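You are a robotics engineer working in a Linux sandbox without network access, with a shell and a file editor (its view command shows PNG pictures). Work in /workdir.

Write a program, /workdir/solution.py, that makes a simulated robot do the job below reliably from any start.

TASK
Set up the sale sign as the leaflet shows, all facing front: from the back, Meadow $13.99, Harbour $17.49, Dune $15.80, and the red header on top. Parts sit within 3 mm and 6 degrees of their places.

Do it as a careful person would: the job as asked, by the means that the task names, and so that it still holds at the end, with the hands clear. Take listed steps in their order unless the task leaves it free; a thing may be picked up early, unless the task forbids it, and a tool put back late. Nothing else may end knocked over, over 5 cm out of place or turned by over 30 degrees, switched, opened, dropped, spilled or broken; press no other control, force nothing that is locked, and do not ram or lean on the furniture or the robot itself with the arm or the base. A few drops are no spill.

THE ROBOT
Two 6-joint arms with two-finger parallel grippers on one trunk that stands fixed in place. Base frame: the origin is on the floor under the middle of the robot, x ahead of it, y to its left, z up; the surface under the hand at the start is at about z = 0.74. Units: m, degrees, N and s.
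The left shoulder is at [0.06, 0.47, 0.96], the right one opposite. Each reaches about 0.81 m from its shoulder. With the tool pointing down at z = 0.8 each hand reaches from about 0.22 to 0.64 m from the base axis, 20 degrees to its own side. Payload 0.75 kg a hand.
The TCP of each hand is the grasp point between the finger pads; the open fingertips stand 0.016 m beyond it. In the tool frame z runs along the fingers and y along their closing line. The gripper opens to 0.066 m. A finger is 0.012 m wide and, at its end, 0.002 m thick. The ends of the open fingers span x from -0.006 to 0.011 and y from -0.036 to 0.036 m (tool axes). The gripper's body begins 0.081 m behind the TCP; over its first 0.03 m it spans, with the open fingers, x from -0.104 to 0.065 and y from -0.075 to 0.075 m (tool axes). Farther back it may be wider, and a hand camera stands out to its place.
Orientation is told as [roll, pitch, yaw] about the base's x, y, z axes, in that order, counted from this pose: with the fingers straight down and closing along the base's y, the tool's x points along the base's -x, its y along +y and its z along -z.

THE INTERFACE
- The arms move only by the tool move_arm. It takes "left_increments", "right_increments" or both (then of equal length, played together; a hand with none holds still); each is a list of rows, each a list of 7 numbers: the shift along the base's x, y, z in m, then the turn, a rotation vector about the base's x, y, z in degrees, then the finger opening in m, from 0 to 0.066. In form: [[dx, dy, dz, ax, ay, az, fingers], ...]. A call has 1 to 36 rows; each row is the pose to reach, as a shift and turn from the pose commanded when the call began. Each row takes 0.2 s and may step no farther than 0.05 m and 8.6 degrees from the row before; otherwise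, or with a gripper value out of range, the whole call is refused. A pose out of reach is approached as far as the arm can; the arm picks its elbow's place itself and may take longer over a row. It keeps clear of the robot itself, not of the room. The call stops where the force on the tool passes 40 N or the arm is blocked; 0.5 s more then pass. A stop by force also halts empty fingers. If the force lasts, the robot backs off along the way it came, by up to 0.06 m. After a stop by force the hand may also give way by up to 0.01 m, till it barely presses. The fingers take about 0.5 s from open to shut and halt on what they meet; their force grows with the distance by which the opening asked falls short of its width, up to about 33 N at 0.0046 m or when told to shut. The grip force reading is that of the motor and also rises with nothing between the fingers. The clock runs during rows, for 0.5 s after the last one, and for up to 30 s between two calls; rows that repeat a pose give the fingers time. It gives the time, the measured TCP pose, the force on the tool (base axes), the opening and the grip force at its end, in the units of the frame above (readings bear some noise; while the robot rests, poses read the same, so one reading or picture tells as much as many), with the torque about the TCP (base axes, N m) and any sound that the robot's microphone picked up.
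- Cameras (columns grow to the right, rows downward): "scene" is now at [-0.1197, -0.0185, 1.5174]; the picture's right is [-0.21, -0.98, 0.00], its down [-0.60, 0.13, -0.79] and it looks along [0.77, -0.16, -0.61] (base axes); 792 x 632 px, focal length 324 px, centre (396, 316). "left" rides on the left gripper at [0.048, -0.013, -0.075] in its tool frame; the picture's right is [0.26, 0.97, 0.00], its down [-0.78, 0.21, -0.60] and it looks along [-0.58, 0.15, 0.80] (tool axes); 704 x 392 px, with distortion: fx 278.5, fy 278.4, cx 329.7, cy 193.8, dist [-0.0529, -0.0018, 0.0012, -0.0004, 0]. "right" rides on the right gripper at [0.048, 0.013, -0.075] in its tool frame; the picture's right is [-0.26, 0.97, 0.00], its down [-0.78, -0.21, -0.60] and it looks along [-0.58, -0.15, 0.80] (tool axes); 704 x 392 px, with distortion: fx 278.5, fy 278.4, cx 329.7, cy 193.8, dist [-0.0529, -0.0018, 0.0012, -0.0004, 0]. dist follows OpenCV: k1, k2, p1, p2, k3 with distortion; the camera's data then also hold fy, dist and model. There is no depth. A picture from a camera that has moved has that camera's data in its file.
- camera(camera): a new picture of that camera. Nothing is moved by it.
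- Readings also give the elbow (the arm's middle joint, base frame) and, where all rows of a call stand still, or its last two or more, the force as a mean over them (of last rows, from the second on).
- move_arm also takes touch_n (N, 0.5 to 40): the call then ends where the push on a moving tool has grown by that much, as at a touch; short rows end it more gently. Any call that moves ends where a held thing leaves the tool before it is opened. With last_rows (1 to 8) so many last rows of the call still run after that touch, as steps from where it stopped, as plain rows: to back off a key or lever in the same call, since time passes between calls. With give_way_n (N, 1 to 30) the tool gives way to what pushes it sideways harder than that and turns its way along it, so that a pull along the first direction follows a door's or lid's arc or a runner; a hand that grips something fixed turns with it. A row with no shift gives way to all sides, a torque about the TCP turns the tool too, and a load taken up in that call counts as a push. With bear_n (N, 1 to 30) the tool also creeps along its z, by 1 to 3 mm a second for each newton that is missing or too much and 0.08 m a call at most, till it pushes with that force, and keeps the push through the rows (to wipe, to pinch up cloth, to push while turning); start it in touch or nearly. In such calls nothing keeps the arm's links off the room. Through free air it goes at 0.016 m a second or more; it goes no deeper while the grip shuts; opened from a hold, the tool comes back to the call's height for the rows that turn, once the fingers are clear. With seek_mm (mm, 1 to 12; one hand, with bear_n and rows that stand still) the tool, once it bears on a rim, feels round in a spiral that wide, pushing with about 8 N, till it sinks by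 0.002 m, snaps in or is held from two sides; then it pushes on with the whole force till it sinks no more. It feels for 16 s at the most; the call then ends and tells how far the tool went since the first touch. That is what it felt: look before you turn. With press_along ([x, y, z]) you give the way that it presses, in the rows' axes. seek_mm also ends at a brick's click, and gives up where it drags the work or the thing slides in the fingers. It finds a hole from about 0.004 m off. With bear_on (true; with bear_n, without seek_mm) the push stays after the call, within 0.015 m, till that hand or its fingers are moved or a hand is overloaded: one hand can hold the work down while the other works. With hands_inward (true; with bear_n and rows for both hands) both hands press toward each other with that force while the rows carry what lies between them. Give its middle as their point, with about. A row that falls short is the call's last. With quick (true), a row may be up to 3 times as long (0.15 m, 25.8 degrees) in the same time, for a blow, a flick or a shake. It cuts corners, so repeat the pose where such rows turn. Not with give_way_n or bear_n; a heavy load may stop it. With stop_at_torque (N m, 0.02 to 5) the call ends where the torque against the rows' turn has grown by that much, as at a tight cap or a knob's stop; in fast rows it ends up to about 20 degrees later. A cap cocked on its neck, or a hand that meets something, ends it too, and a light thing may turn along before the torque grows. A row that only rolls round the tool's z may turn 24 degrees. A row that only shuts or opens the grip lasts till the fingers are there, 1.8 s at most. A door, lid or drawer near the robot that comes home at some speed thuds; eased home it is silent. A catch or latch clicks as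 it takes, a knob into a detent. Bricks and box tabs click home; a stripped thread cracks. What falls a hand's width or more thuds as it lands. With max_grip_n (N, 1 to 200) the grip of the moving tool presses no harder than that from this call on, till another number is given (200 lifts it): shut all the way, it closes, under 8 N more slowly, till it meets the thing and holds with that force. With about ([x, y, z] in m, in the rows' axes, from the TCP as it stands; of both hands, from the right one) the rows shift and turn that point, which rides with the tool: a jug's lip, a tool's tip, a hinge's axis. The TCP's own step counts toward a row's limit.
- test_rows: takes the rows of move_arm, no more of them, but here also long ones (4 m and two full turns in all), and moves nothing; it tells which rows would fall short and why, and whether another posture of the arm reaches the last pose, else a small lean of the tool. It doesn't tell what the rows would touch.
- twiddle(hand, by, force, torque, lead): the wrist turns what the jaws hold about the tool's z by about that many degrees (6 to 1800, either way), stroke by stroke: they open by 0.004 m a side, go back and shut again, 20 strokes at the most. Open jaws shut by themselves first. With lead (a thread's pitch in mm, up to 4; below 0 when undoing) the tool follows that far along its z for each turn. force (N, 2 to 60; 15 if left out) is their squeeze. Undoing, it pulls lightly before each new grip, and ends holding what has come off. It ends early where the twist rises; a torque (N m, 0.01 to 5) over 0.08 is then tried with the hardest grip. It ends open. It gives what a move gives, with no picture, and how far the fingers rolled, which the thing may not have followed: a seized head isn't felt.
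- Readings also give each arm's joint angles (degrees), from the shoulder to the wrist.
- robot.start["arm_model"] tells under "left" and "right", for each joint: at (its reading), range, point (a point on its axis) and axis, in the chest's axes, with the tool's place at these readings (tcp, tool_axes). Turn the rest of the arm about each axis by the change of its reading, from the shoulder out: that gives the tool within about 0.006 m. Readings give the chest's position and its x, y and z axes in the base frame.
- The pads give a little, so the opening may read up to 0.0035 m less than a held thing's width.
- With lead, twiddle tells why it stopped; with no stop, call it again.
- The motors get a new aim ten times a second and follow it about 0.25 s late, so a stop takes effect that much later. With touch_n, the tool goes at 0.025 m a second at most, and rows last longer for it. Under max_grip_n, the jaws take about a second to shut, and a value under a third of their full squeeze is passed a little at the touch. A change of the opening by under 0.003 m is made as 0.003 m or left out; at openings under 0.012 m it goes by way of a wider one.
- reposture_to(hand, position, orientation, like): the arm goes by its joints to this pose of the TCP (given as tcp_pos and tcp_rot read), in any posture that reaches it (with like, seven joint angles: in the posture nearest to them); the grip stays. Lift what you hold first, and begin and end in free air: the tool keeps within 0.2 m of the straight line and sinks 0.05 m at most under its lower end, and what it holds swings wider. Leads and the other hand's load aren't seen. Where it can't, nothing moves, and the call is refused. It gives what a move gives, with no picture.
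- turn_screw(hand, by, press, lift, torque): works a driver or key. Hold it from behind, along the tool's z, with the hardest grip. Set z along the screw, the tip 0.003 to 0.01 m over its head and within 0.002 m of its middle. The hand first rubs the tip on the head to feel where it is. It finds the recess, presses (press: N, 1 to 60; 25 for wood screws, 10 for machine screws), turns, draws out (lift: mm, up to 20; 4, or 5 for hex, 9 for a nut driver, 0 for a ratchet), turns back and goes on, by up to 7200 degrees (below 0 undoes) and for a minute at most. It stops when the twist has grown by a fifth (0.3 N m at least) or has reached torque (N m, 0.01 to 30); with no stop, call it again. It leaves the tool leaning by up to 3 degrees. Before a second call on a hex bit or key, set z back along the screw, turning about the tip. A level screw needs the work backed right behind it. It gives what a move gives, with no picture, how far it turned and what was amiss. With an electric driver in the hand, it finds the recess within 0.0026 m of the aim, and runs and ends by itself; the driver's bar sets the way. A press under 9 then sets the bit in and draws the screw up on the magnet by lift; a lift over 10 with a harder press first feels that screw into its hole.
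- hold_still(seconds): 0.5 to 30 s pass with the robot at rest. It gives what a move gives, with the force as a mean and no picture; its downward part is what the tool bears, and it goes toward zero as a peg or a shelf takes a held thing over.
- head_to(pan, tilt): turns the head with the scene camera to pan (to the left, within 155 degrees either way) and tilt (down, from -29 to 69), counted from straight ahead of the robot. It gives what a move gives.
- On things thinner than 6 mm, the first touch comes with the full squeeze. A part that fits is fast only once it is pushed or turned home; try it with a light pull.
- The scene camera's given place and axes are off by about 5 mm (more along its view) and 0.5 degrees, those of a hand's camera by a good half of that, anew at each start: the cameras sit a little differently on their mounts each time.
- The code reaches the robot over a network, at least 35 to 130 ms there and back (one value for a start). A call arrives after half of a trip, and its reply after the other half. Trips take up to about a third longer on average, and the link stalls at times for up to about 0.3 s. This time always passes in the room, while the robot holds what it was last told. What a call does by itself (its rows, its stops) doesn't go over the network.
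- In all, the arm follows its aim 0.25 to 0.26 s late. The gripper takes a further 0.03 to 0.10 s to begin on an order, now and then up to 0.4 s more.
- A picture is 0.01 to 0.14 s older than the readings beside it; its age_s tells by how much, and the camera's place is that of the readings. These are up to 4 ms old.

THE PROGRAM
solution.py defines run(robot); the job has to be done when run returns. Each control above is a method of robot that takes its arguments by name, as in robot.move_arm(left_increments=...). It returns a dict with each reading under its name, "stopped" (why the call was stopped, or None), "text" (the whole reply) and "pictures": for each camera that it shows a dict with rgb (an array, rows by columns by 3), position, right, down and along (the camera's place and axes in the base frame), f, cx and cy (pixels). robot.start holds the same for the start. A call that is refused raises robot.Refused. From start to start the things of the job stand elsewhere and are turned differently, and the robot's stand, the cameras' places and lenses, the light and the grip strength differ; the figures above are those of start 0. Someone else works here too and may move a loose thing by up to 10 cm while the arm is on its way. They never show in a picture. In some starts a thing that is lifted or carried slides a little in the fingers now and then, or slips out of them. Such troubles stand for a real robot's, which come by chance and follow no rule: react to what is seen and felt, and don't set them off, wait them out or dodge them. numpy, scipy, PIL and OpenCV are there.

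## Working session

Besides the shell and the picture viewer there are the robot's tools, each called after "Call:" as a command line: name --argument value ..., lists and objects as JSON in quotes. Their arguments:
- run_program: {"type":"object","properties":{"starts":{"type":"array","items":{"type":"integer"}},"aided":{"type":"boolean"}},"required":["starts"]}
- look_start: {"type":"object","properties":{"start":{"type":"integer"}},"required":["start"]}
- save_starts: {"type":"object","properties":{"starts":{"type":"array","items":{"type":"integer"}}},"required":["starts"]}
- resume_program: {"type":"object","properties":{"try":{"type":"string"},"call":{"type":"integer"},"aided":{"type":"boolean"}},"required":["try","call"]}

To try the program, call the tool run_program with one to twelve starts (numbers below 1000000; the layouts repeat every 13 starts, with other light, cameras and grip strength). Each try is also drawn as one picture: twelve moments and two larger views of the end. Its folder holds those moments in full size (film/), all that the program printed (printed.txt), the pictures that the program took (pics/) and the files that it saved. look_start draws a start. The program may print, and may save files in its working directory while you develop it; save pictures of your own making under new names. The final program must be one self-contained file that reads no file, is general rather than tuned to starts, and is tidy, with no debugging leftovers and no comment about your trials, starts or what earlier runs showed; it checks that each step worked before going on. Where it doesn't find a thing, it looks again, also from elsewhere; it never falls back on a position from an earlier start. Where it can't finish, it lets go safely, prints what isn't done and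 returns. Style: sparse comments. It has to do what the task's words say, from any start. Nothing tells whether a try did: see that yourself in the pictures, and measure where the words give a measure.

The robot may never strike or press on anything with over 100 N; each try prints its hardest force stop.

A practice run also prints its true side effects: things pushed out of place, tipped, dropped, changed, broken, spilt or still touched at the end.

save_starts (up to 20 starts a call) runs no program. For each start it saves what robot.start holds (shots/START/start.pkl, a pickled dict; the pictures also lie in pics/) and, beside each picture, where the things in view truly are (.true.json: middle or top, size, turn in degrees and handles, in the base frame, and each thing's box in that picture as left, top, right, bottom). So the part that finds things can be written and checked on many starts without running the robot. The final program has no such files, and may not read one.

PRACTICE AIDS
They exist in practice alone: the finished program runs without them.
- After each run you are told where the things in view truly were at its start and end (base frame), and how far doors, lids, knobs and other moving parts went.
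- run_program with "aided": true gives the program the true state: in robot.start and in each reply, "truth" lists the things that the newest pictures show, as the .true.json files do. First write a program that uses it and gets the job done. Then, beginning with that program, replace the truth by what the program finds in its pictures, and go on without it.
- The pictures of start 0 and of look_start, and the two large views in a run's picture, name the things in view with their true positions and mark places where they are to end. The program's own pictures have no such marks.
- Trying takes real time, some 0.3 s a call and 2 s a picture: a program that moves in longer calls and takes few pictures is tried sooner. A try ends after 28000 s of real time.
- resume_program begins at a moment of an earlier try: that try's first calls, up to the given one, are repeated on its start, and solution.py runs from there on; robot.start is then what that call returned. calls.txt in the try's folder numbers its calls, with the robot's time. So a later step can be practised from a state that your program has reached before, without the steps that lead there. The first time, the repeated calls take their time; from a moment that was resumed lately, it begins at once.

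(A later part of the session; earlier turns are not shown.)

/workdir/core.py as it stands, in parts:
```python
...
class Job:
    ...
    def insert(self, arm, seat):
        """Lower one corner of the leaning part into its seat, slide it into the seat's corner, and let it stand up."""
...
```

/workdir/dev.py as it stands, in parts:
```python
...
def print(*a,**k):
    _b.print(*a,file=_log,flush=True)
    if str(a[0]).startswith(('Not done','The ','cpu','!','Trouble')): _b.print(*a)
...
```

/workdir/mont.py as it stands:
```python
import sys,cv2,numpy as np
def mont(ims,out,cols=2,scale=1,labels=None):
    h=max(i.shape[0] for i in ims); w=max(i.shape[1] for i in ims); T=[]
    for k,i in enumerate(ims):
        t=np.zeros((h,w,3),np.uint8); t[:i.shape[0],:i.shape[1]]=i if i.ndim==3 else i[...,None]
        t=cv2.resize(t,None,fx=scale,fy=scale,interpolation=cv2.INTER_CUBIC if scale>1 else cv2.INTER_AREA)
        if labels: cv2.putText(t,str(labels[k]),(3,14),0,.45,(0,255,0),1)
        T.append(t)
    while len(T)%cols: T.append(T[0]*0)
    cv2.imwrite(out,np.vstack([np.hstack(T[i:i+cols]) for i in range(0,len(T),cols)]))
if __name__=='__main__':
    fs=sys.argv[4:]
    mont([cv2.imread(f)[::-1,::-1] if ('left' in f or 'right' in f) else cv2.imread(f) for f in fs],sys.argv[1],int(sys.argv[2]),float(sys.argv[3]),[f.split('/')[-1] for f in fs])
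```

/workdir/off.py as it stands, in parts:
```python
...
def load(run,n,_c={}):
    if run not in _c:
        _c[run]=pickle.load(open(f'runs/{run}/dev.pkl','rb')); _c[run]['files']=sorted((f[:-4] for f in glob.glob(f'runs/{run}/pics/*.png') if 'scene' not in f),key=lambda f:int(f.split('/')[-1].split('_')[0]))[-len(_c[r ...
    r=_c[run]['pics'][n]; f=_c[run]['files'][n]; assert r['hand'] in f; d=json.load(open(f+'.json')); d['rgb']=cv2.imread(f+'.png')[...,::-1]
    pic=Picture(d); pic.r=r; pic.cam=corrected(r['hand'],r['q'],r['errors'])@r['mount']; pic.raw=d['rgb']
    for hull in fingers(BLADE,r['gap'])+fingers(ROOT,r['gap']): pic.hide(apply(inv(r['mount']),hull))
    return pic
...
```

```bash
cd /workdir; cat src/f_arm.py src/c_kin.py src/a_base.py; sed -n 275,309p src/h_plan.py; sed -n 1,52p src/g_world.py
```

```text
# ---------------------------------------------------------------- an arm

OPEN = 0.066
PAD = np.array([4.9, 0, 13]) * MM
LIMITS = np.array([[-85, -95, -69, -165, 12, -165], [85, 69, 70, 165, 120, 165]]) * DEG
REACH = 0.602
MIDDLE_POSTURE = np.array([0, 0.6, -0.2, 0, 1, 0])


class Mishap(Exception):
    """A move was stopped, or a thing is not where it should be."""


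def box_points(low, high, step=16):
    axes = [np.linspace(a, b, int(np.ceil((b - a) / step)) + 1) for a, b in zip(low, high)]
    P = grid(*axes)
    return P[((P == low) | (P == high)).any(1)] * MM


# The hand without its fingers, in the tool frame: rail, camera, second camera, wrist.
BODY = np.concatenate([box_points((-30, -75, -115), (30, 75, -81)), box_points((38, -21, -90), (65, 21, -69)),
                       box_points((-112, -22, -150), (-30, 22, -94)), box_points((-35, -30, -230), (35, 30, -110), 24)])
FINGER = np.concatenate([BLADE[:4] + t * (BLADE[4:] - BLADE[:4]) for t in (0, 0.1, 0.2, 0.35, 0.5, 0.75)] + [ROOT])


def tool_pose(p, tilt=0, yaw=0):
    """The tool's pose with its pads at p, pointing down, then tilted away from the robot and turned."""
    return pose(p, rot(2, yaw) @ rot(1, -np.asarray(tilt)) @ DOWN) @ pose(-PAD)


def corrected(hand, q, errors):
    """The tool's true pose at these readings. errors: the joints' offsets and gains, and a shift of the tool."""
    return forward(hand, q + errors[..., :6] + errors[..., 6:12] * (q - MIDDLE_POSTURE)) @ pose(errors[..., 12:])


def squared(in_tool):
    """How a part sits in the hand once the closing fingers have aligned it."""
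    axes = np.r_[in_tool[:3, :3].T, -in_tool[:3, :3].T]
    R = Rotation.align_vectors([LEFT], [axes[axes[:, 1].argmax()]])[0].as_matrix()
    M = pose(PAD, R) @ pose(-PAD) @ in_tool
    return shifted(M, -M[1, 3] * LEFT)


class Arm:
    def __init__(self, robot, hand):
        self.robot, self.hand = robot, hand
        self.side = 1 if hand == "left" else -1
        self.errors = np.zeros(15)
        self.held = None
        self.note(robot.start)
        self.opening = OPEN
        self.aim = self.resting_aim()
        self.nominal_mount = self.mount = inv(forward(hand, self.q)) @ Picture(robot.start["pictures"][hand]).told

    def note(self, reply):
        angles = Rotation.from_euler("xyz", reply[self.hand + "_tcp_rot"], degrees=True)
        self.q = joints(self.hand, pose(reply[self.hand + "_tcp_pos"], angles.as_matrix() @ DOWN))
        self.gap = reply[self.hand + "_finger_gap"]

    @property
    def pose(self):
        return corrected(self.hand, self.q, self.errors)

    def resting_aim(self):
        return forward(self.hand, self.q - np.mean(dead_band(self.q), 0))

    def readings_for(self, T):
        q = joints(self.hand, T @ pose(-self.errors[12:]))
        return (q - self.errors[:6] + self.errors[6:12] * MIDDLE_POSTURE) / (1 + self.errors[6:12])

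    def send(self, aims, **options):
        """Play absolute aims as rows."""
        for i in range(0, len(aims), 36):
            part = np.array(aims[i:i + 36])
            turns = Rotation.from_matrix(part[:, :3, :3] @ self.aim[:3, :3].T).as_rotvec(degrees=True)
            rows = np.c_[part[:, :3, 3] - self.aim[:3, 3], turns, np.full(len(part), self.opening)]
            try:
                reply = self.robot.move_arm(**{self.hand + "_increments": rows.tolist()}, **options)
            except self.robot.Refused as refusal:
                raise Mishap(f"a move of the {self.hand} arm was refused: {refusal}")
            self.note(reply)
            self.aim = part[-1]
            if reply["stopped"]:
                self.aim = self.resting_aim()
                self.restate_aim()
                raise Mishap(reply["stopped"])

    def follow(self, path):
        """Move through true poses, leading each joint by what its friction and load will hold it back."""
        q, aims = self.q, [self.aim]
        lag = q - joints(self.hand, self.aim)
        for i, goal in enumerate(self.readings_for(np.array(path))):
            goal = np.clip(goal, *(LIMITS + np.array([[-4, -4, -4, -4, -4, -4], [4, 0.8, 4, 4, 4, 4]]) * DEG))
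            forwards, backwards = dead_band(goal)
            if i == 0 and len(path) < 3:
                forwards, backwards = np.minimum(forwards, lag), np.maximum(backwards, lag)
            change = (np.where(goal > q, forwards, backwards) - lag) * np.minimum(np.abs(goal - q) / (0.12 * DEG), 1)
            if abs(change[1]) > 0.8 * DEG:
                aims += list(between(aims[-1], forward(self.hand, q - lag - 0.85 * change), 0.048, 8.4 * DEG))
            q, lag = goal, lag + change
            aims += list(between(aims[-1], forward(self.hand, q - lag), 0.048, 8.4 * DEG))
        self.send(aims[1:] + aims[-1:])

    def line(self, *poses, step=0.012):
        self.follow(np.concatenate([between(A, B, step, 4 * DEG) for A, B in zip((self.pose,) + poses, poses)]))

    def miss(self, T):
        return norm(apply(self.pose, PAD) - apply(T, PAD))

    def settle(self, T, tolerance):
        for _ in range(2):
            if self.miss(T) > tolerance or angle_between(self.pose, T) > DEG:
                self.line(T)

    def relax(self):
        """Stop pressing on what the tool touches."""
        lag = np.clip(self.q - joints(self.hand, self.aim), *dead_band(self.q))
        self.send(list(between(self.aim, forward(self.hand, self.q - lag), 0.02)))

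    def set_opening(self, opening, **options):
        self.opening = float(np.clip(opening, 0, OPEN))
        self.send([self.aim], **options)

    def grip(self, thing):
        self.set_opening(0, max_grip_n=200)
        thing.place(self, squared(inv(self.pose) @ thing.pose))
        self.held, thing.handled = thing, True

    def release(self, opening):
        self.held.place(self, self.held.in_tool)
        self.held = None
        self.set_opening(opening)

    def restate_aim(self):
        """Tell the robot an absolute aim where the arm is, so that errors of the increments don't add up."""
        aim = self.resting_aim()
        angles = Rotation.from_matrix(aim[:3, :3] @ DOWN).as_euler("xyz", degrees=True)
        try:
            self.note(self.robot.reposture_to(hand=self.hand, position=aim[:3, 3].tolist(), orientation=angles.tolist()))
            self.aim = aim
        except self.robot.Refused:
            pass

    def picture(self):
        pic = Picture(self.robot.camera(camera=self.hand)["pictures"][self.hand])
        pic.cam = self.pose @ self.mount
        for hull in fingers(BLADE, self.gap) + fingers(ROOT, self.gap):
            pic.hide(apply(inv(self.mount), hull))
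        return pic

    def find_mount(self):
        """Fit the camera's place on the hand to the outline of the open fingers."""
        pic = Picture(self.robot.camera(camera=self.hand)["pictures"][self.hand])
        K = inv(self.nominal_mount)
        fit = track(pic, Fingertips(self.gap), K, moved_cov(spread(2, 0.1), K), reaches=(12, 8, 5, 3, 2, 2))
        if fit.support > 0.6:
            self.mount = inv(fit.K)
        return fit.support > 0.6


# ---------------------------------------------------------------- the arms' geometry

SHOULDER = {"left": np.array([0.06, 0.47, 0.96]), "right": np.array([0.06, -0.47, 0.96])}
UPPER, FOREARM, HAND = np.array([0.05955, 0, 0.3]), 0.3, 0.1998
JOINT_AXES = (2, 1, 1, 0, 1, 0)
DOWN = np.diag([-1., 1, -1])


def chain(hand, q):
    """The frames of the six joints, and the tool's pose."""
    links = (SHOULDER[hand], (0, 0, 0), UPPER, (FOREARM, 0, 0), (0, 0, 0), (0, 0, 0))
    frames, M = [], np.eye(4)
    for j, (axis, link) in enumerate(zip(JOINT_AXES, links)):
        M = M @ pose(link, rot(axis, q[..., j]))
        frames.append(M)
    return frames, M @ pose((HAND, 0, 0), rot(1, np.pi / 2))


def forward(hand, q):
    return chain(hand, q)[1]


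def jacobian(hand, q):
    frames, tool = chain(hand, q)
    axes = np.array([M[:3, axis] for M, axis in zip(frames, JOINT_AXES)])
    return np.c_[np.cross(axes, tool[:3, 3] - np.array(frames)[:, :3, 3]), axes].T


def wrist(hand, T):
    return T[..., :3, 3] - T[..., :3, 2] * HAND - SHOULDER[hand]


def wrist_reach(hand, T):
    return norm(wrist(hand, T), axis=-1)


def wrist_radius(hand, T):
    return norm(wrist(hand, T)[..., :2], axis=-1)


def joints(hand, T):
    w = wrist(hand, T)
    upper, kink = norm(UPPER), np.arctan2(UPPER[0], UPPER[2])
    bend = np.arccos(np.clip(((w * w).sum(-1) - upper ** 2 - FOREARM ** 2) / (2 * upper * FOREARM), -1, 1))
    waist = np.arctan2(w[..., 1], w[..., 0])
    shoulder = (np.arctan2(np.hypot(w[..., 0], w[..., 1]), w[..., 2]) - kink
                - np.arctan2(FOREARM * np.sin(bend), upper + FOREARM * np.cos(bend)))
    elbow = bend + kink - np.pi / 2
    M = np.swapaxes(rot(2, waist) @ rot(1, shoulder + elbow), -1, -2) @ T[..., :3, :3] @ rot(1, -np.pi / 2)
    return np.stack([waist, shoulder, elbow, np.arctan2(M[..., 1, 0], -M[..., 2, 0]),
                     np.arccos(np.clip(M[..., 0, 0], -1, 1)), np.arctan2(M[..., 0, 1], M[..., 0, 2])], -1)


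def dead_band(q):
    """Where each joint rests against its aim after it has turned forwards, and backwards."""
    upper = UPPER[0] * np.cos(q[1]) + UPPER[2] * np.sin(q[1])
    fore = FOREARM * np.cos(q[1] + q[2])
    hand = HAND * (np.cos(q[1] + q[2]) * np.cos(q[4]) - np.sin(q[1] + q[2]) * np.sin(q[4]) * np.cos(q[3]))
    forwards = [-0.15, -0.15 + 2.27 * upper - 0.4 * hand, -0.64 + 1.7 * fore + 1.76 * hand, -0.15, -0.14 + 0.4 * hand, -0.12]
    backwards = [0.15, 0.42 + 5 * upper + 3.93 * fore + 0.9 * hand, -0.12 + 2.82 * fore + 1.77 * hand, 0.15, 0.27 + 1.15 * hand, 0.12]
    return np.array(forwards) * DEG, np.array(backwards) * DEG


def between(A, B, step=0.03, angle=6 * DEG, least=1):
    """Poses along the straight line from A to B, without A."""
    shift, spin = B[:3, 3] - A[:3, 3], Rotation.from_matrix(B[:3, :3] @ A[:3, :3].T).as_rotvec()
    n = max(least, int(np.ceil(max(norm(shift) / step, norm(spin) / angle))))
    t = np.arange(1, n + 1)[:, None] / n
    return pose(A[:3, 3] + t * shift, Rotation.from_rotvec(t * spin).as_matrix() @ A[:3, :3])
"""Set up the sale sign: three rows of a style block and four digits, then the header."""
import itertools

import cv2
import numpy as np
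from numpy.linalg import inv, norm
from scipy.spatial.transform import Rotation

MM = 1e-3
DEG = np.pi / 180
TABLE_Z = 0.74
RNG = np.random.default_rng(0)


# ---------------------------------------------------------------- frames

def pose(p=(0, 0, 0), R=np.eye(3)):
    R, p = np.asarray(R, float), np.asarray(p, float)
    M = np.zeros(np.broadcast_shapes(R.shape[:-2], p.shape[:-1]) + (4, 4))
    M[..., :3, :3], M[..., :3, 3], M[..., 3, 3] = R, p, 1
    return M


def rot(axis, angle):
    c, s = np.cos(angle), np.sin(angle)
    i, j = (axis + 1) % 3, (axis + 2) % 3
    R = np.zeros(np.shape(angle) + (3, 3))
    R[..., axis, axis] = 1
    R[..., i, i], R[..., i, j], R[..., j, i], R[..., j, j] = c, -s, s, c
    return R


def turn(axis, angle):
    return pose(R=rot(axis, angle))


def twist(x):
    x = np.asarray(x, float)
    return pose(x[..., :3], Rotation.from_rotvec(x[..., 3:]).as_matrix())


def untwist(M):
    return np.concatenate([M[..., :3, 3], Rotation.from_matrix(M[..., :3, :3]).as_rotvec()], -1)


def apply(M, P):
    return np.asarray(P, float) @ np.swapaxes(M[..., :3, :3], -1, -2) + (M[..., None, :3, 3] if np.ndim(P) > 1 else M[..., :3, 3])


def shifted(M, d):
    return pose(d) @ M


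def yaw_of(M):
    return np.arctan2(M[1, 0] - M[0, 1], M[0, 0] + M[1, 1])


def tilt_of(M):
    return np.arccos(np.clip(M[2, 2], -1, 1))


def angle_between(A, B):
    return norm(untwist(inv(A) @ B)[..., 3:], axis=-1)


def unit(v):
    return v / np.maximum(norm(v, axis=-1, keepdims=True), 1e-12)


def spread(shift, angle):
    """Covariance of a pose, from standard deviations in mm and degrees."""
    return np.diag(np.r_[np.ones(3) * shift * MM, np.ones(3) * angle * DEG] ** 2)


def moved_cov(cov, M):
    """A pose covariance of frame A, told in the frame B = A @ M."""
    Rt, p = M[:3, :3].T, M[:3, 3]
    A = np.block([[Rt, -Rt @ np.cross(np.eye(3), p)], [np.zeros((3, 3)), Rt]])
    return A @ cov @ A.T


def grid(*axes):
    return np.array(list(itertools.product(*axes)), float)
            yaw = yaw + np.arctan2(*(p - SHOULDER[arm.hand])[1::-1]) / 2
            T = tool_pose(p - back[:, None] * rot(2, yaw)[..., 0] + height[:, None] * UP, tilt, yaw)
            local = apply(inv(T @ arm.mount), outline)
            share = sample(pics[arm].inner(), pics[arm].project(local)).mean(1)
            costs = strain(arm, T) + 6 * norm(local.mean(1), axis=1) + 5 * (1 - share) + 1 - np.cos(yaw)
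            for i in np.argsort(costs)[:20]:
                cost = costs[i] + crowding(T[i, None], OPEN, self.world.boxes(), 0.02)
                best = min(best, (cost, arm, T[i]), key=lambda view: view[0])
        return best[1:]

    def next_view(self, pics, interest):
        """The arm and the tool pose from which most of the cells of interest can be seen."""
        best = (0, None, None)
        for arm in self.world.arms:
            pads = grid(np.arange(0.28, 0.68, 0.055), np.arange(-0.62, 0.65, 0.06), [TABLE_Z + RNG.uniform(0.12, 0.15)])
            azimuth = np.arctan2(pads[:, 1] - SHOULDER[arm.hand][1], pads[:, 0] - SHOULDER[arm.hand][0])
            T = np.concatenate([tool_pose(pads, tilt * DEG, azimuth * share) for tilt in (0, 18) for share in (0.2, 0.8)])
            T = T[strain(arm, T) < 0.6]
            gains = in_view(pics[arm], T @ arm.mount, CELLS) @ interest / (1 + norm(T[:, :3, 3] - arm.pose[:3, 3], axis=1))
            for i in np.argsort(-gains)[:40]:
                if gains[i] > best[0] and crowding(T[i, None], OPEN, self.world.boxes(), 0.02) < 0.01:
                    best = (gains[i], arm, T[i])
        return best[1:]


def joint_path(hand, poses):
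    """Tool poses along straight lines in joint space, slow at the ends of each."""
    path, q = [], joints(hand, poses)
    for a, b in zip(q, q[1:]):
        probe = forward(hand, np.linspace(a, b, 9))
        steps = max(norm(np.diff(probe[:, :3, 3], axis=0), axis=1).max() / 0.04, angle_between(probe[:-1], probe[1:]).max() / (7 * DEG))
        if steps > 0.005:
            t = np.linspace(0, 1, int(np.ceil(8 * steps * 1.25)) + 2)[1:, None]
            path.append(forward(hand, a + (b - a) * (t - 0.04 * np.sin(2 * np.pi * t))))
    return np.concatenate(path + [poses[-1:]])


# ---------------------------------------------------------------- what is where

STEP_BOXES = [(pose(((x0 + x1) / 2, 0, z / 2)), np.array([(x1 - x0) / 2, HALF_WIDTH, z / 2]))
              for x0, x1, z in zip(STEP_X, STEP_X[1:], STEP_Z)]
PART_BOXES = [(pose((x + POCKET_X, y, z + 6 * MM)), np.r_[half, 15 * MM])
              for x, z in zip(STEP_X[:3], STEP_Z) for y, half in zip(POCKET_Y, POCKET_HALF)]
PART_BOXES.append((pose((SLOT_X, 0, STEP_Z[3] + 0.03)), np.r_[SLOT_HALF, 0.03]))
LEAFLET_LEAN = turn(1, 29 * DEG)
LEAFLET_BOX = pose((0.003, 0, 0.15)), np.array([0.005, 0.218, 0.155])
HOLDER_BOX = pose((0, 0, -0.031)), np.array([0.022, 0.06, 0.01])
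CELLS = grid(np.arange(0.25, 0.85, 0.02), np.arange(-0.75, 0.76, 0.02), [TABLE_Z + PART_HEIGHT])
ERROR_SPREAD = np.r_[np.full(6, 3 * DEG), np.full(6, 0.4 * DEG), np.full(3, 3 * MM)]


def best_pose(pic, groups, poses, blur):
    scores = np.concatenate([likeness(pic, groups, inv(pic.cam) @ part, blur) for part in np.array_split(poses, 20)])
    return poses[scores.argmax()], scores.max()


def whitener(cov):
    return np.linalg.cholesky(inv(cov)).T


class Thing:
    """A part or the stand, placed by where it was in a hand's frame at certain joint readings."""

    def __init__(self, model, arm, in_tool):
        self.model, self.name = model, getattr(model, "name", "stand")
        self.seat, self.handled = None, False
        self.place(arm, in_tool)

    def place(self, arm, in_tool):
        self.arm, self.q, self.in_tool = arm, arm.q, in_tool
        self.doubt, self.sighted, self.or_at = spread(4, 3), False, None
        self.refresh()

    def refresh(self):
        self.pose = corrected(self.arm.hand, self.q, self.arm.errors) @ self.in_tool


class Calibration:
    """The errors of both arms' readings, from views of the stand and of parts that stand on the table."""

    def __init__(self, arms, stand):
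        self.arms = arms
        self.marks = [[] for _ in arms]
        self.guess = np.r_[arms[0].errors, arms[1].errors, stand[:2, 3], yaw_of(stand)]
        self.spread = np.r_[ERROR_SPREAD, ERROR_SPREAD, 15 * MM, 15 * MM, 3 * DEG]
        self.x = self.guess.copy()
```

```bash
cd /workdir; cat src/e_parts.py; cat dev.py full.py show.py off.py sm.py
```

```text
DIGITS = [name for name in PRINTS if name.isdigit()]
BLOCKS = ["meadow", "harbour", "dune"]
PART_HEIGHT = 28 * MM
HOLDER_FLOOR = 6 * MM
BEVEL = 1.1 * MM
UNDERLINE = rectangle(-9.8 * MM, 0, 0, 0.75 * MM, 7.95 * MM)


def bitmap(name):
    return np.array([[int(c) / 9 for c in row] for row in PRINTS[name].split()], np.float32)


def top_print(digit, P):
    """The darkness of a cube's top at these points."""
    uv = np.stack([7 - P[..., 1] / MM, 10 - P[..., 0] / MM], -1)
    line = np.clip((UNDERLINE[2, :2] - UNDERLINE.mean(0)[:2] - np.abs(P[..., :2] - UNDERLINE.mean(0)[:2])) / MM + 0.5, 0, 1)
    return sample(np.pad(bitmap(digit), 1), uv) + 0.8 * line.prod(-1)


class Part(Model):
    """A printed box, with the origin in its middle, x to its back and z to its top."""
    coarsest = 4

    def __init__(self, name):
        super().__init__()
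        self.name = name
        self.half = np.array([13, 13, 14] if name in DIGITS else [13, 28, 14] if name in BLOCKS else [3, 100, 35]) * MM
        self.least_likeness, self.least_support = (0.6, 0.66) if name in DIGITS else (0.5, 0.66) if name in BLOCKS else (0.65, 0.6)
        axes, r = np.eye(3), self.half - BEVEL
        for k, a, b in itertools.product(range(3), (1, -1), (1, -1)):
            u, v = a * axes[k - 1], b * axes[k - 2]
            self.add_line((u + v - axes[k]) * r, (u + v + axes[k]) * r, (u, v), max(2 * MM, r[k] / 20))
        self.rim = len(self.edge)
        if name in DIGITS:
            self.print_digit()
        elif name in BLOCKS:
            top, front = bitmap(name + " top").ravel(), bitmap(name + " front").ravel()
            across = np.arange(25, -26, -2)
            self.add_shade("light", grid(np.arange(11, -12, -2), across, [14]) * MM, -top, UP)
            self.add_shade("light", grid(np.arange(11, -2, -2), across, [-13])[:, ::-1] * MM, -front, FRONT)
        else:
            self.coarsest, self.least_facing = 8, 0.3
            P = grid(np.arange(21.25, -4, -2.5), np.arange(92.5, -93, -2.5), [-3])[:, ::-1] * MM
            self.add_shade("light", P, np.pad(bitmap(name), 2).ravel(), FRONT)

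    def print_digit(self):
        def on_front(P):
            return np.c_[np.full(len(P), -self.half[0]), 0.94 * P[:, 1], 0.94 * P[:, 0] + 3.4 * MM]

        fine = cv2.resize(np.pad(bitmap(self.name), 2), None, fx=10, fy=10, interpolation=cv2.INTER_CUBIC)
        for contour in cv2.findContours((fine > 0.48).astype(np.uint8), cv2.RETR_LIST, cv2.CHAIN_APPROX_NONE)[0]:
            column, row = (contour[:, 0].T - 4.5) / 10
            P = np.c_[11 - row, 8 - column, np.full(len(row), 14)] * MM
            for a, b in zip(P[:-8:14], P[8::14]):
                self.add_line(a, b, (UP, UP), 1, 1)
                self.add_line(*on_front(np.array([a, b])), (FRONT, FRONT), 1, 1)
        self.add_outline(UNDERLINE + self.half[2] * UP, UP, 2.6 * MM, 1)
        P = grid(np.arange(-11.3, 12, 1.5), np.arange(-10.5, 11, 1.5), [14]) * MM
        self.add_shade("light", P, -top_print(self.name, P), UP)
        P = P[P[:, 0] > -8.5 * MM]
        self.add_shade("light", on_front(P), -top_print(self.name, P), FRONT)

    def rounded_edges(self, eye):
        """The way from each rounded edge's axis to where it is seen, and how squarely its two faces meet the eye."""
        ray, sides = unit(eye - self.edge[:self.rim]), self.sides[:self.rim]
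        facing = np.sort(np.einsum("nkj,nj->nk", sides, ray), 1)
        ridge, out = unit(sides.sum(1)), unit(np.cross(self.along[:self.rim], ray))
        return np.where(facing[:, :1] < 0, out * np.sign((out * ridge).sum(1))[:, None], ridge), facing

    def edges_from(self, eye):
        P, keep = super().edges_from(eye)
        out, facing = self.rounded_edges(eye)
        keep[:self.rim] = (facing[:, 0] * facing[:, 1] < 0) | (facing[:, 0] > 0.2)
        return np.r_[P[:self.rim] + BEVEL * out, P[self.rim:]], keep

    def shades_from(self, eye):
        groups = super().shades_from(eye)
        if self.name not in DIGITS:
            out, facing = self.rounded_edges(eye)
            outline = facing[:, 0] * facing[:, 1] < 0
            P, out = self.edge[:self.rim][outline], out[outline]
            out = out * np.clip(norm(eye - P, axis=1, keepdims=True) / 130, 0.6 * MM, 3 * MM)
            inside = np.repeat([1., 1, 0, 0], len(P))
            groups.insert(0, (self.name, np.concatenate([P + BEVEL * unit(out) + d * out for d in (-2.6, -1, 1, 2.6)]), inside))
        return groups

    def corners(self):
        return grid(*np.c_[-self.half, self.half])


class Assembly(Stand):
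    """The stand with the parts that sit in it, which are its clearest marks."""

    def __init__(self, seats):
        super().__init__()
        self.play = 0.03 * MM * len(seats)
        self.members = [(MODELS[seat.name], seat.pose[:3, 3]) for seat in seats]
        self.along = np.concatenate([self.along] + [model.along for model, _ in self.members])
        self.sign = np.concatenate([self.sign] + [model.sign for model, _ in self.members])

    def edges_from(self, eye):
        edges = [super().edges_from(eye)]
        for model, p in self.members:
            P, keep = model.edges_from(eye - p)
            edges.append((P + p, keep & (P[:, 2] > -4 * MM)))
        return map(np.concatenate, zip(*edges))


MODELS = {name: Part(name) for name in DIGITS + BLOCKS + ["header"]}
STAND = Stand()
DISC = np.array([p for p in grid(range(-12, 13), range(-12, 13)) if norm(p) < 12.4])
DIGIT_TURNS = np.arange(36) * 10 * DEG


def standardised(rows):
    return unit(rows - rows.mean(-1, keepdims=True))


DIGIT_VIEWS = standardised(np.array([[top_print(digit, DISC @ rot(2, a)[:2, :2] * MM) for a in DIGIT_TURNS] for digit in DIGITS]))


def level_view(pic, height, step=MM, radius=0.33):
    """The picture as seen from above on the surface height(P): points, pixels, and where it is seen well."""
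    ticks = np.arange(-radius, radius, step)
    eye = pic.cam[:3, 3]
    P = np.dstack([*np.meshgrid(eye[0] + ticks, eye[1] + ticks, indexing="ij"), np.zeros((len(ticks),) * 2)])
    P[..., 2] = height(P)
    local = apply(inv(pic.cam), P)
    uv = pic.project(local)
    distance = norm(local, axis=2)
    good = (sample(pic.free, uv) > 0.99) & (local[..., 2] > 0.45 * distance) & (distance < radius) & (eye[2] - P[..., 2] > 0.33 * distance)
    return P, uv, good


def digit_guesses(pic, ground):
    """Rough poses of the upright cubes in a picture, each with its likeliest digits."""
    P, uv, good = level_view(pic, lambda P: ground(P) + PART_HEIGHT)
    grey = sample(pic.grey, uv)
    white = cv2.morphologyEx(grey, cv2.MORPH_CLOSE, np.ones((7, 7)))
    dark = (1 - grey / (white + 1)) * good
    ink = cv2.GaussianBlur(dark * (white > 0.45 * np.percentile(pic.grey, 90)), (0, 0), 4.5)
    peaks = (ink == cv2.dilate(ink, np.ones((13, 13)))) & (ink > 0.08) & (cv2.blur(1. * good, (25, 25)) > 0.85)
    peaks[:20] = peaks[-20:] = peaks[:, :20] = peaks[:, -20:] = False
    shifts, guesses = grid(range(-5, 6), range(-5, 6)).astype(int), []
    for peak in np.argwhere(peaks):
        at = (peak + shifts[:, None] + DISC).astype(int)
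        scores = DIGIT_VIEWS @ standardised(dark[at[..., 0], at[..., 1]]).T
        best = np.unravel_index(scores.argmax(), scores.shape)
        if scores[best] > 0.6:
            order = np.argsort(-scores.max((1, 2)))[:3]
            guess = []
            for i in order[scores.max((1, 2))[order] > scores[best] - 0.1]:
                a, s = np.unravel_index(scores[i].argmax(), scores[i].shape)
                guess.append((DIGITS[i], pose(P[tuple(peak + shifts[s])] - PART_HEIGHT / 2 * UP, rot(2, DIGIT_TURNS[a]))))
            guesses.append(guess)
    return guesses


def colour_guesses(pic, name, ground):
    """Rough places of the patches that have a part's colour and about its size."""
    half = MODELS[name].half
    count, _, stats, centres = cv2.connectedComponentsWithStats((pic.feature(name, 1) * pic.free > 0.4).astype(np.uint8))
    places = []
    for area, centre in sorted(zip(stats[1:, 4], map(tuple, centres[1:])), reverse=True)[:4]:
        p = pic.on_level([centre], TABLE_Z + half[2])[0]
        p = pic.on_level([centre], ground(p) + half[2] + (HOLDER_FLOOR if name == "header" else 0))[0]
        size = area * (norm(p - pic.cam[:3, 3]) / pic.f[0]) ** 2 / (4 * half[1] * half[2])
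        if 0.15 < size < 3:
            places.append(p)
    return places


class Sighting:
    """A model fitted to a picture: its pose in the base frame, and how well it explains the picture."""

    def __init__(self, pic, model, fit, screens=()):
        self.model, self.fit, self.pose = model, fit, pic.cam @ fit.K
        groups = open_groups(model, inv(fit.K)[:3, 3], screens)
        self.likeness = likeness(pic, groups, fit.K, 0) if groups else 0
        self.score = self.likeness + 0.5 * fit.support
        margin = min(self.likeness - model.least_likeness, fit.support - model.least_support)
        self.good, self.clear = margin > 0, margin > 0.1


import pickle, time as _time, builtins as _b
_log=open('log.txt','w')
def print(*a,**k):
    _b.print(*a,file=_log,flush=True)
    if str(a[0]).startswith(('Not done','The ','cpu','!','Trouble')): _b.print(*a)
np.set_printoptions(precision=1,suppress=True,linewidth=220)
U=np.r_[[1e3]*3,[1/DEG]*3]; DEV=dict(n=0,calls=0,moves=[],pics=[],verbose=False)
def _wrap(cls,name,after):
    old=getattr(cls,name)
    def new(self,*a,**k):
        r=old(self,*a,**k); after(self,r,*a,**k); return r
    setattr(cls,name,new)
def _draw(pic,model,K,im,col):
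    eye=inv(K)[:3,3]; P,facing=model.edges_from(eye); uv=pic.project(apply(K,P))
    for u in uv[~model.hidden(model.edge,eye)&(sample(pic.free,uv)>.9 if col!=(255,0,255) else (uv>0).all(1)&(uv<[703,391]).all(1))&(facing>.1)]: im[int(u[1]+.5),int(u[0]+.5)]=col
def _looked(w,pic,arm,around=True):
    im=(255*(np.clip(pic.rgb[...,::-1],0,255)/255)**.75).astype('u1').copy(); txt=''
    if pic.stand: _draw(pic,STAND,pic.stand.K,im,(0,255,0)); txt+=' S%.2f/%d'%(pic.stand.support,pic.stand.count)
    if pic.held:
        _draw(pic,pic.held.model,pic.held.fit.K,im,(255,0,255)); T=inv(arm.held.in_tool)@pose(PAD); y=T[:3,1]; a=np.arctan2(-y[0],y[1]); r=np.arcsin(y[2]); R=rot(0,-r)@rot(2,-a)@T[:3,:3]
        txt+=' H%s %.2f/%.2f G%s y%.1f r%.1f t%.1f gap%.1f'%(arm.held.name[:3],pic.held.likeness,pic.held.fit.support,T[:3,3]*1e3,a/DEG,r/DEG,np.arctan2(R[0,2],-R[2,2])/DEG,arm.gap*1e3)
    for t in pic.things:
        if t is not arm.held: _draw(pic,t.model,inv(arm.mount)@t.in_tool,im,(0,0,255))
    txt+=' ['+' '.join(t.name[:3] for t in pic.things)+']'
    seat=DEV.get('seat')
    if seat is not None:
        for t in ([arm.held] if arm.held else pic.things):
            o=untwist(inv(w.stand@seat.pose)@t.pose)*U
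            if norm(o[:3])<(55 if arm.held else 30) and t.name==seat.name: txt+=' off%s'%o
    cv2.imwrite('L%03d.jpg'%DEV['n'],im[::-1,::-1]); print('L%d c%d %s%s'%(DEV['n'],DEV['calls'],arm.hand[0],txt)); DEV['n']+=1
    DEV['pics'].append(dict(hand=arm.hand,q=arm.q,gap=arm.gap,errors=arm.errors.copy(),mount=arm.mount,call=DEV['calls'],stand=w.stand,held=arm.held and (arm.held.name,arm.held.in_tool),things=[(t.name,t.pose) for t in w.things]))
_wrap(World,'look',_looked)
_follow=Arm.follow
def _f(self,path):
    q0,a0=self.q,self.aim; r=_follow(self,path); e=(apply(self.pose,PAD)-apply(path[-1],PAD))*1e3
    DEV['moves'].append((self.hand,q0,a0,self.readings_for(np.array(path)),self.aim,self.q,self.held and self.held.name))
    if DEV['verbose']: print('    mv %s n%d to %s err %s %.1fdeg q %s'%(self.hand[0],len(path),(path[-1][:3,3]*1e3).round().astype(int),e,angle_between(self.pose,path[-1])/DEG,(self.q/DEG).round().astype(int)))
    return r
Arm.follow=_f
def _say(name):
    old=getattr(Job,name)
    def new(self,*a,**k):
        if name=='advance':
            if DEV.get('seat') is not a[0]: print('=====',a[0].label,'c%d'%DEV['calls'])
            DEV['seat']=a[0]
        else: print('  --',name,'c%d'%DEV['calls'])
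        return old(self,*a,**k)
    setattr(Job,name,new)
for _n in('advance','reach','set_down','insert','straighten','view','drop_in','inspect'):
    if hasattr(Job,_n): _say(_n)
class Counted:
    def __init__(s,r):
        s._r=r; s.start=dict(r.start); s.Refused=r.Refused
        if not all(h in s.start.get('pictures',{}) for h in('left','right')):
            s.start=dict(r.hold_still(seconds=.5)); s.start['pictures']={h:r.camera(camera=h)['pictures'][h] for h in('left','right')}
    def __getattr__(s,n):
        f=getattr(s._r,n)
        def g(**k):
            DEV['calls']+=1; r=f(**k)
            if 'short' in r.get('text','') or 'ound' in r.get('text',''): print('    TEXT',[l for l in r['text'].split('\n') if 'short' in l or 'ound' in l])
            return r
        return g
def dump(job):
    pickle.dump({k:DEV[k] for k in('moves','pics')},open('dev.pkl','wb'))
    for a in job.arms: print(a.hand,'off',a.errors[:6]/DEG,'gain',a.errors[6:12]/DEG,'shift',a.errors[12:]*1e3)
    if job.world.calibration: print('stand',job.world.calibration.x[30:]*[1e3,1e3,1/DEG])
    print(' '.join('%s(%d,%d,%d,%d)'%(t.name[:3],*(t.pose[:3,3]*1e3),yaw_of(t.pose)/DEG) for t in job.world.things))
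_run=run
def run(robot):
    old=Job.__init__
    def init(self,r): old(self,r); DEV['job']=self
    Job.__init__=init; t0=_time.process_time()
    try: _run(Counted(robot))
    finally: dump(DEV['job']); print('cpu %.0f'%(_time.process_time()-t0))
import sys,cv2
from mont import mont
d=sys.argv[1]; crop=sys.argv[2]; fs=sys.argv[3:]
ims=[cv2.imread(f'{d}/L{int(n):03d}.jpg') for n in fs]
if crop=='c': mont([i[110:350,230:570] for i in ims],'v/a.png',2 if len(ims)<5 else 3,2 if len(ims)<5 else 1.4,fs)
else: mont(ims,'v/a.png',2,1,fs)
from core import *
import pickle,json,glob,time
from mont import mont
np.set_printoptions(precision=2,suppress=True,linewidth=200); U=np.r_[[1e3]*3,[1/DEG]*3]
def load(run,n,_c={}):
    if run not in _c:
        _c[run]=pickle.load(open(f'runs/{run}/dev.pkl','rb')); _c[run]['files']=sorted((f[:-4] for f in glob.glob(f'runs/{run}/pics/*.png') if 'scene' not in f),key=lambda f:int(f.split('/')[-1].split('_')[0]))[-len(_c[run]['pics']):]
    r=_c[run]['pics'][n]; f=_c[run]['files'][n]; assert r['hand'] in f; d=json.load(open(f+'.json')); d['rgb']=cv2.imread(f+'.png')[...,::-1]
    pic=Picture(d); pic.r=r; pic.cam=corrected(r['hand'],r['q'],r['errors'])@r['mount']; pic.raw=d['rgb']
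    for hull in fingers(BLADE,r['gap'])+fingers(ROOT,r['gap']): pic.hide(apply(inv(r['mount']),hull))
    return pic
def count(run): return len(pickle.load(open(f'runs/{run}/dev.pkl','rb'))['pics'])
def face(pic,K,half,which,res=.125,pad=2):
    hx,hy,hz=half/MM
    if which=='top': a,b=np.meshgrid(np.arange(hy+pad,-hy-pad-.01,-res),np.arange(hx+pad,-hx-pad-.01,-res)); P=np.dstack([b,a,a*0+hz])
    else: a,b=np.meshgrid(np.arange(hy+pad,-hy-pad-.01,-res),np.arange(hz+pad,-hz-pad-.01,-res)); P=np.dstack([a*0-hx,a,b])
    return sample(pic.rgb,pic.project(apply(K,P.reshape(-1,3)*MM))).reshape(P.shape)
def only(m,keep):
    import copy
    o=copy.copy(m); o.edges_from=lambda eye:(lambda P,k:(P,k&keep))(*m.edges_from(eye)); return o
import sys,re,glob
for d in sorted(glob.glob('runs/%s_*'%sys.argv[1])):
    out=''; L=open(d+'/log.txt').read().split('\n'); prevG=None; notes=[]
    for l in L:
        if l.startswith('====='): w=l.split(); out+=' |%s%s'%(w[1][:3] if w[1]!='the' else 'H','' if w[1]=='the' else w[4][0])+'@'+w[-1][1:]+' '
        elif l.startswith('Trouble'): out+='!'; notes.append(l[:110])
        elif l.startswith('  --'): out+={'reach':'T','straighten':'S','inspect':' ?','set_down':'s','insert':'I','drop_in':'d','view':'V','press':'P','nudge':'N'}.get(l.split()[1],'?'); prevG=None if 'reach' in l else prevG
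        elif l.startswith('L'):
            m=re.search(r' H(\w+) (\S+)/(\S+) G\[(.*?)\] y(\S+) r(\S+) t(\S+)',l)
            out+='.'
            if m:
                G=[float(x) for x in m[4].split()]+[float(m[7])]
                if float(m[2])<(.6 if m[1].isdigit() else .5) or float(m[3])<.66: out=out[:-1]+'x'
                if prevG and (max(abs(a-b) for a,b in zip(G[:3],prevG))>2.5 or abs(G[3]-prevG[3])>4): notes.append('%s slip %s->%s'%(l.split()[0],prevG,G))
                prevG=G
        elif 'TEXT' in l or 'stopped' in l or l.startswith('!'): notes.append(l.strip()[:150])
    print(d[5:],out); [print('    ',n) for n in notes[:8]]
```

```bash
cd /workdir; grep -n "===== the header" -A70 runs/019_start24/log.txt | cut -c1-190 | head -90; python3 show.py runs/019_start24 f 205 206 207 208
```

```text
291:===== the header c677
292-  -- view c677
293-L204 c679 r [hea]
294-  -- reach c679
295-L205 c681 r [hea]
296-L206 c686 r Hhea 0.96/0.93 G[ 1.3 88.5 24.6] y-90.3 r1.0 t-6.3 gap4.8 []
297-  -- set_down c686
298-L207 c689 r Hhea 0.96/0.93 G[ 1.3 89.1 24.9] y-90.3 r2.3 t-7.8 gap4.8 []
299-L208 c694 r [9]
300-  -- view c694
301-L209 c696 r S0.92/378 [8 0]
302-  -- inspect c722
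303-  -- view c722
304-L210 c724 r S0.94/1851 [1 4 har 1 9 7 3]
305-  -- view c724
306-L211 c726 r S0.92/1102 [mea 1 9 3]
307-  -- view c726
308-L212 c728 r S0.94/2259 [8 4 1 0 9 9 9 7 1 3]
309-  -- view c728
310-L213 c730 r S0.87/1832 [mea 8 har dun 1 2]
311-===== meadow in the back row c730
312-===== 1 in the back row c730
313-===== 3 in the back row c730
314-===== 9 in the back row c730
315-===== 9 in the back row c730
316-===== harbour in the middle row c730
317-===== 1 in the middle row c730
318-===== 7 in the middle row c730
319-===== 4 in the middle row c730
320-===== 9 in the middle row c730
321-===== dune in the front row c730
322-===== 1 in the front row c730
323-===== 5 in the front row c730
324-L214 c732 r [8 0]
325-L215 c734 r [1]
326-L216 c736 r [8 0 9]
327-L217 c740 l [2]
328-L218 c744 r []
329-L219 c748 l []
330-L220 c752 r [9]
331-L221 c754 r []
332-L222 c758 l [2 2]
333-L223 c762 r []
334-L224 c766 l [2]
335-L225 c770 r [9]
336-L226 c774 l [2]
337-L227 c776 l [1]
338-L228 c780 r []
339-L229 c784 l [2]
340-L230 c788 r [8 0 1]
341-L231 c790 r []
342-L232 c792 r S0.93/2872 [1 8 4 1 0 9 9 7 1 3]
343-L233 c794 r []
344-L234 c798 l []
345-L235 c802 r []
346-L236 c804 r S0.96/2019 [4 0 9 9 9 3]
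347-L237 c808 l [2]
348-L238 c812 r []
349-L239 c816 l S0.89/2168 [8 har 1 dun 1 3]
350-L240 c820 r S0.93/769 []
351-L241 c822 r S0.91/1219 [mea 1 9 9 3]
352-L242 c826 l []
353-L243 c830 r []
354-L244 c834 l [2 2]
355-L245 c838 r [9]
356-===== 8 in the front row c838
357-===== 0 in the front row c838
358:===== the header c838
359-  -- inspect c864
360-  -- view c864
361-L246 c866 r S0.94/1865 [1 4 har 1 9 7 3]
362-  -- view c866
363-L247 c868 r S0.92/1117 [mea 1 9 3]
364-  -- view c868
365-L248 c870 r S0.94/2259 [8 4 1 0 9 9 9 7 1 3]
366-  -- view c870
367-L249 c872 r S0.86/1833 [mea 8 har dun 1 2]
368-===== meadow in the back row c872
369-===== 1 in the back row c872
370-===== 3 in the back row c872
371-===== 9 in the back row c872
372-===== 9 in the back row c872
373-===== harbour in the middle row c872
374-===== 1 in the middle row c872
375-===== 7 in the middle row c872
376-===== 4 in the middle row c872
377-===== 9 in the middle row c872
378-===== dune in the front row c872
379-===== 1 in the front row c872
380-===== 5 in the front row c872
```

View /workdir/v/a.png

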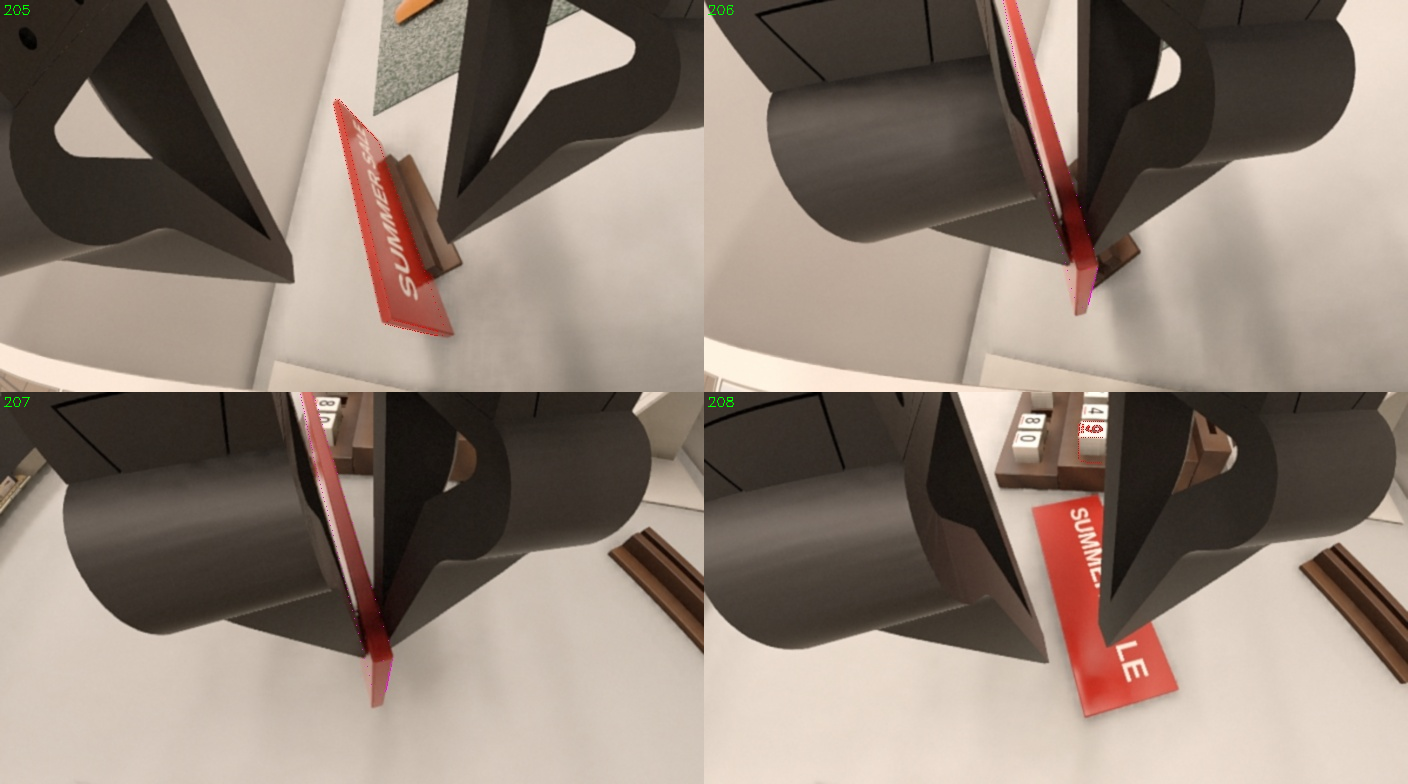

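```bash
cd /workdir; for r in 12 27; do echo == $r; grep -n "not gripped" -B5 -A8 runs/019_start$r/log.txt | cut -c1-170; done; for d in runs/019_*; do echo $d; sed -n '/===== the header/,/inspect/p' $d/log.txt | head -40 | grep -E "^  --|Hhea" | awk '{ if ($1=="--") printf "%s ", $2; else printf "[%s] ", $3 }'; echo; done
```

```text
== 12
198-  -- drop_in c469
199-L130 c472 r S0.94/1592 [9 7 dun 5 4 1 3] off[ 0.  -0.   1.3  1.9 -0.9 -0. ]
200-===== 8 in the front row c472
201-  -- reach c472
202-L131 c476 l S0.94/589 [8]
203:Trouble: the 8 is not gripped well.
204-  -- reach c485
205-L132 c487 l S0.93/711 [8]
206-L133 c489 l S0.87/622 [8 har]
207-L134 c495 l S0.87/264 H8 0.00/0.79 G[0.  5.3 0.4] y-90.0 r0.0 t46.8 gap25.2 []
208-  -- set_down c495
209-L135 c497 l S0.87/597 H8 0.00/0.91 G[0.  5.3 0.4] y-90.0 r0.0 t46.8 gap25.2 [0 dun]
210-L136 c502 l S0.88/1429 [5 8]
211-  -- reach c502
== 27
95-  -- drop_in c235
96-L65 c238 r S0.87/1001 [mea 8 1 har] off[-0.8 -0.3  0.2 -0.3 -1.8 -0.1]
97-===== 1 in the middle row c238
98-  -- reach c238
99-L66 c240 r [dun 1]
100:Trouble: the 1 is not gripped well.
101-  -- reach c246
102-L67 c248 r [dun 1]
103-Trouble: the 1 is not where it was, or can't be reached.
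104-  -- reach c248
105-L68 c250 r [dun 1]
106-L69 c256 r H1 0.95/0.89 G[0.4 0.1 0.5] y0.1 r0.5 t11.9 gap25.0 []
107-  -- insert c256
108-L70 c258 r S0.84/685 H1 0.88/0.89 G[ 0.7 -0.   0.1] y0.1 r0.5 t11.7 gap25.0 [] off[ -0.8  -0.5  35.2  12.4 -12.1  -1. ]
runs/019_start0
view reach [r] insert [r] [r] [r] [r] [r] [r] [r] [r] [r] [r] [r] [r] drop_in view inspect 
runs/019_start10
view reach [r] insert [r] [r] [r] drop_in view straighten reach view inspect 
runs/019_start12
view reach [r] insert [r] [r] [r] drop_in view inspect 
runs/019_start15
view reach [r] set_down [r] view reach [l] insert [l] [l] [l] [l] [l] [l] [l] [l] [l] [l] [l] [l] set_down [l] view reach [l] insert [l] [l] [l] drop_in 
runs/019_start21
view reach [r] insert [r] [r] [r] drop_in view inspect 
runs/019_start24
view reach [r] set_down [r] view inspect inspect inspect 
runs/019_start27
view reach [r] set_down [r] view reach [r] insert [r] [r] [r] drop_in view inspect 
runs/019_start30
view reach [r] insert [r] [r] [r] drop_in view inspect 
runs/019_start33
view reach [r] insert [r] [r] [r] drop_in view inspect 
runs/019_start9
view reach [r] insert [r] [r] [r] [r] [r] [r] [r] [r] [r] [r] [r] [r] [r] [r] [r] set_down [r] view reach [r] insert [r] [r] [r] drop_in view inspect 
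```

```bash
cd /workdir; python3 - <<'E'
import json,glob
for s in range(13):
    f=glob.glob(f'shots/{s}/pics/*scene*.true.json')[0]; d=json.load(open(f))
    if s==0: print(str(d)[:1500])
    d=d if isinstance(d,list) else d.get('things',d)
    print(s,[(t['name'][:14],t.get('middle',t.get('top')),t.get('turn',t.get('turned'))) for t in d if 'head' in t['name'] or 'stand' in t['name']])
E
```

```text
{'time_s': 0.0, 'things': [{'name': 'dune style block', 'centre': [0.421, -0.331, 0.754], 'size': [0.056, 0.026, 0.028], 'yaw': -61.0, 'tilt': 0, 'foot_top_z': [0.74, 0.768], 'box': [451, 390, 471, 411]}, {'name': 'harbour style block', 'centre': [0.571, -0.4, 0.754], 'size': [0.056, 0.026, 0.028], 'yaw': -98.0, 'tilt': 0, 'foot_top_z': [0.74, 0.768], 'box': [456, 355, 474, 367]}, {'name': 'meadow style block', 'centre': [0.61, -0.319, 0.754], 'size': [0.056, 0.026, 0.028], 'yaw': -92.0, 'tilt': 0, 'foot_top_z': [0.74, 0.768], 'box': [428, 350, 446, 362]}, {'name': 'number one cube', 'centre': [0.551, 0.14, 0.754], 'size': [0.026, 0.026, 0.028], 'yaw': -109.0, 'tilt': 0, 'foot_top_z': [0.74, 0.768], 'box': [289, 386, 302, 398]}, {'name': 'number five cube', 'centre': [0.698, 0.146, 0.754], 'size': [0.026, 0.026, 0.028], 'yaw': -67.0, 'tilt': 0, 'foot_top_z': [0.74, 0.768]}, {'name': 'number eight cube', 'centre': [0.639, 0.069, 0.754], 'size': [0.026, 0.026, 0.028], 'yaw': -117.0, 'tilt': 0, 'foot_top_z': [0.74, 0.768], 'box': [313, 360, 325, 373]}, {'name': 'number zero cube', 'centre': [0.504, -0.292, 0.754], 'size': [0.026, 0.026, 0.028], 'yaw': -84.0, 'tilt': 0, 'foot_top_z': [0.74, 0.768], 'box': [433, 374, 445, 388]}, {'name': 'number one cube', 'centre': [0.497, -0.465, 0.754], 'size': [0.026, 0.026, 0.028], 'yaw': -65.0, 'tilt': 0, 'foot_top_z': [0.74, 0.768], 'box':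 [486, 367, 498, 381]}, {'name': 'number seven cube', 'centre': [0.545, 0.08, 0.754], 'size': [0.026, 0
0 [('sale header', None, None)]
1 [('sale header', None, None)]
2 [('sale header', None, None)]
3 [('sale header', None, None)]
4 [('sale header', None, None)]
5 [('sale header', None, None)]
6 [('sale header', None, None)]
7 [('sale header', None, None)]
8 [('sale header', None, None)]
9 [('sale header', None, None)]
10 [('sale header', None, None)]
11 [('sale header', None, None)]
12 [('sale header', None, None)]
```

```bash
cd /workdir; python3 - <<'E'
import json,glob
for s in range(13):
    f=glob.glob(f'shots/{s}/pics/*scene*.true.json')[0]; d=json.load(open(f))['things']
    print(s,[(t['name'][:14],t.get('centre'),t.get('yaw')) for t in d if 'head' in t['name'] or 'stand' in t['name'] or 'sign' in t['name']])
E
for r in 12 27; do cat runs/019_start$r/calls.txt | sed -n "$([ $r = 12 ] && echo 476,487 || echo 240,248)p" | cut -c1-200; done;  python3 - <<'E'
import cv2,sys
sys.path.insert(0,'/workdir')
from mont import mont
fs=['019_start12/L131','019_start12/L132','019_start27/L066','019_start27/L067']
mont([cv2.imread('/workdir/runs/'+f+'.jpg') for f in fs],'/workdir/v/a.png',2,1,fs)
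E
```

```text
0 [('sale header', [0.677, -0.386, 0.781], -95.0)]
1 [('sale header', [0.696, -0.377, 0.781], -58.0)]
2 [('sale header', [0.667, -0.182, 0.781], -97.0)]
3 [('sale header', [0.675, -0.393, 0.781], -97.0)]
4 [('sale header', [0.676, -0.39, 0.781], -101.0)]
5 [('sale header', [0.674, -0.381, 0.781], -91.0)]
6 [('sale header', [0.677, -0.392, 0.781], -89.0)]
7 [('sale header', [0.701, -0.373, 0.781], -84.0)]
8 [('sale header', [0.663, -0.351, 0.781], -87.0)]
9 [('sale header', [0.672, -0.37, 0.781], -94.0)]
10 [('sale header', [0.76, -0.383, 0.781], -117.0)]
11 [('sale header', [0.77, -0.363, 0.781], -71.0)]
12 [('sale header', [0.706, -0.353, 0.781], -85.0)]
476 808.0 s camera
477 809.6 s move_arm
478 811.0 s move_arm
479 811.9 s move_arm
480 813.1 s move_arm
481 814.0 s move_arm
482 815.6 s move_arm
483 817.4 s move_arm
484 819.6 s move_arm
485 821.6 s move_arm
486 823.3 s move_arm
487 823.3 s camera
240 435.5 s camera
241 438.2 s move_arm
242 439.7 s move_arm
243 440.7 s move_arm
244 442.1 s move_arm
245 443.1 s move_arm
246 445.3 s move_arm
247 447.5 s move_arm
248 447.6 s camera
```

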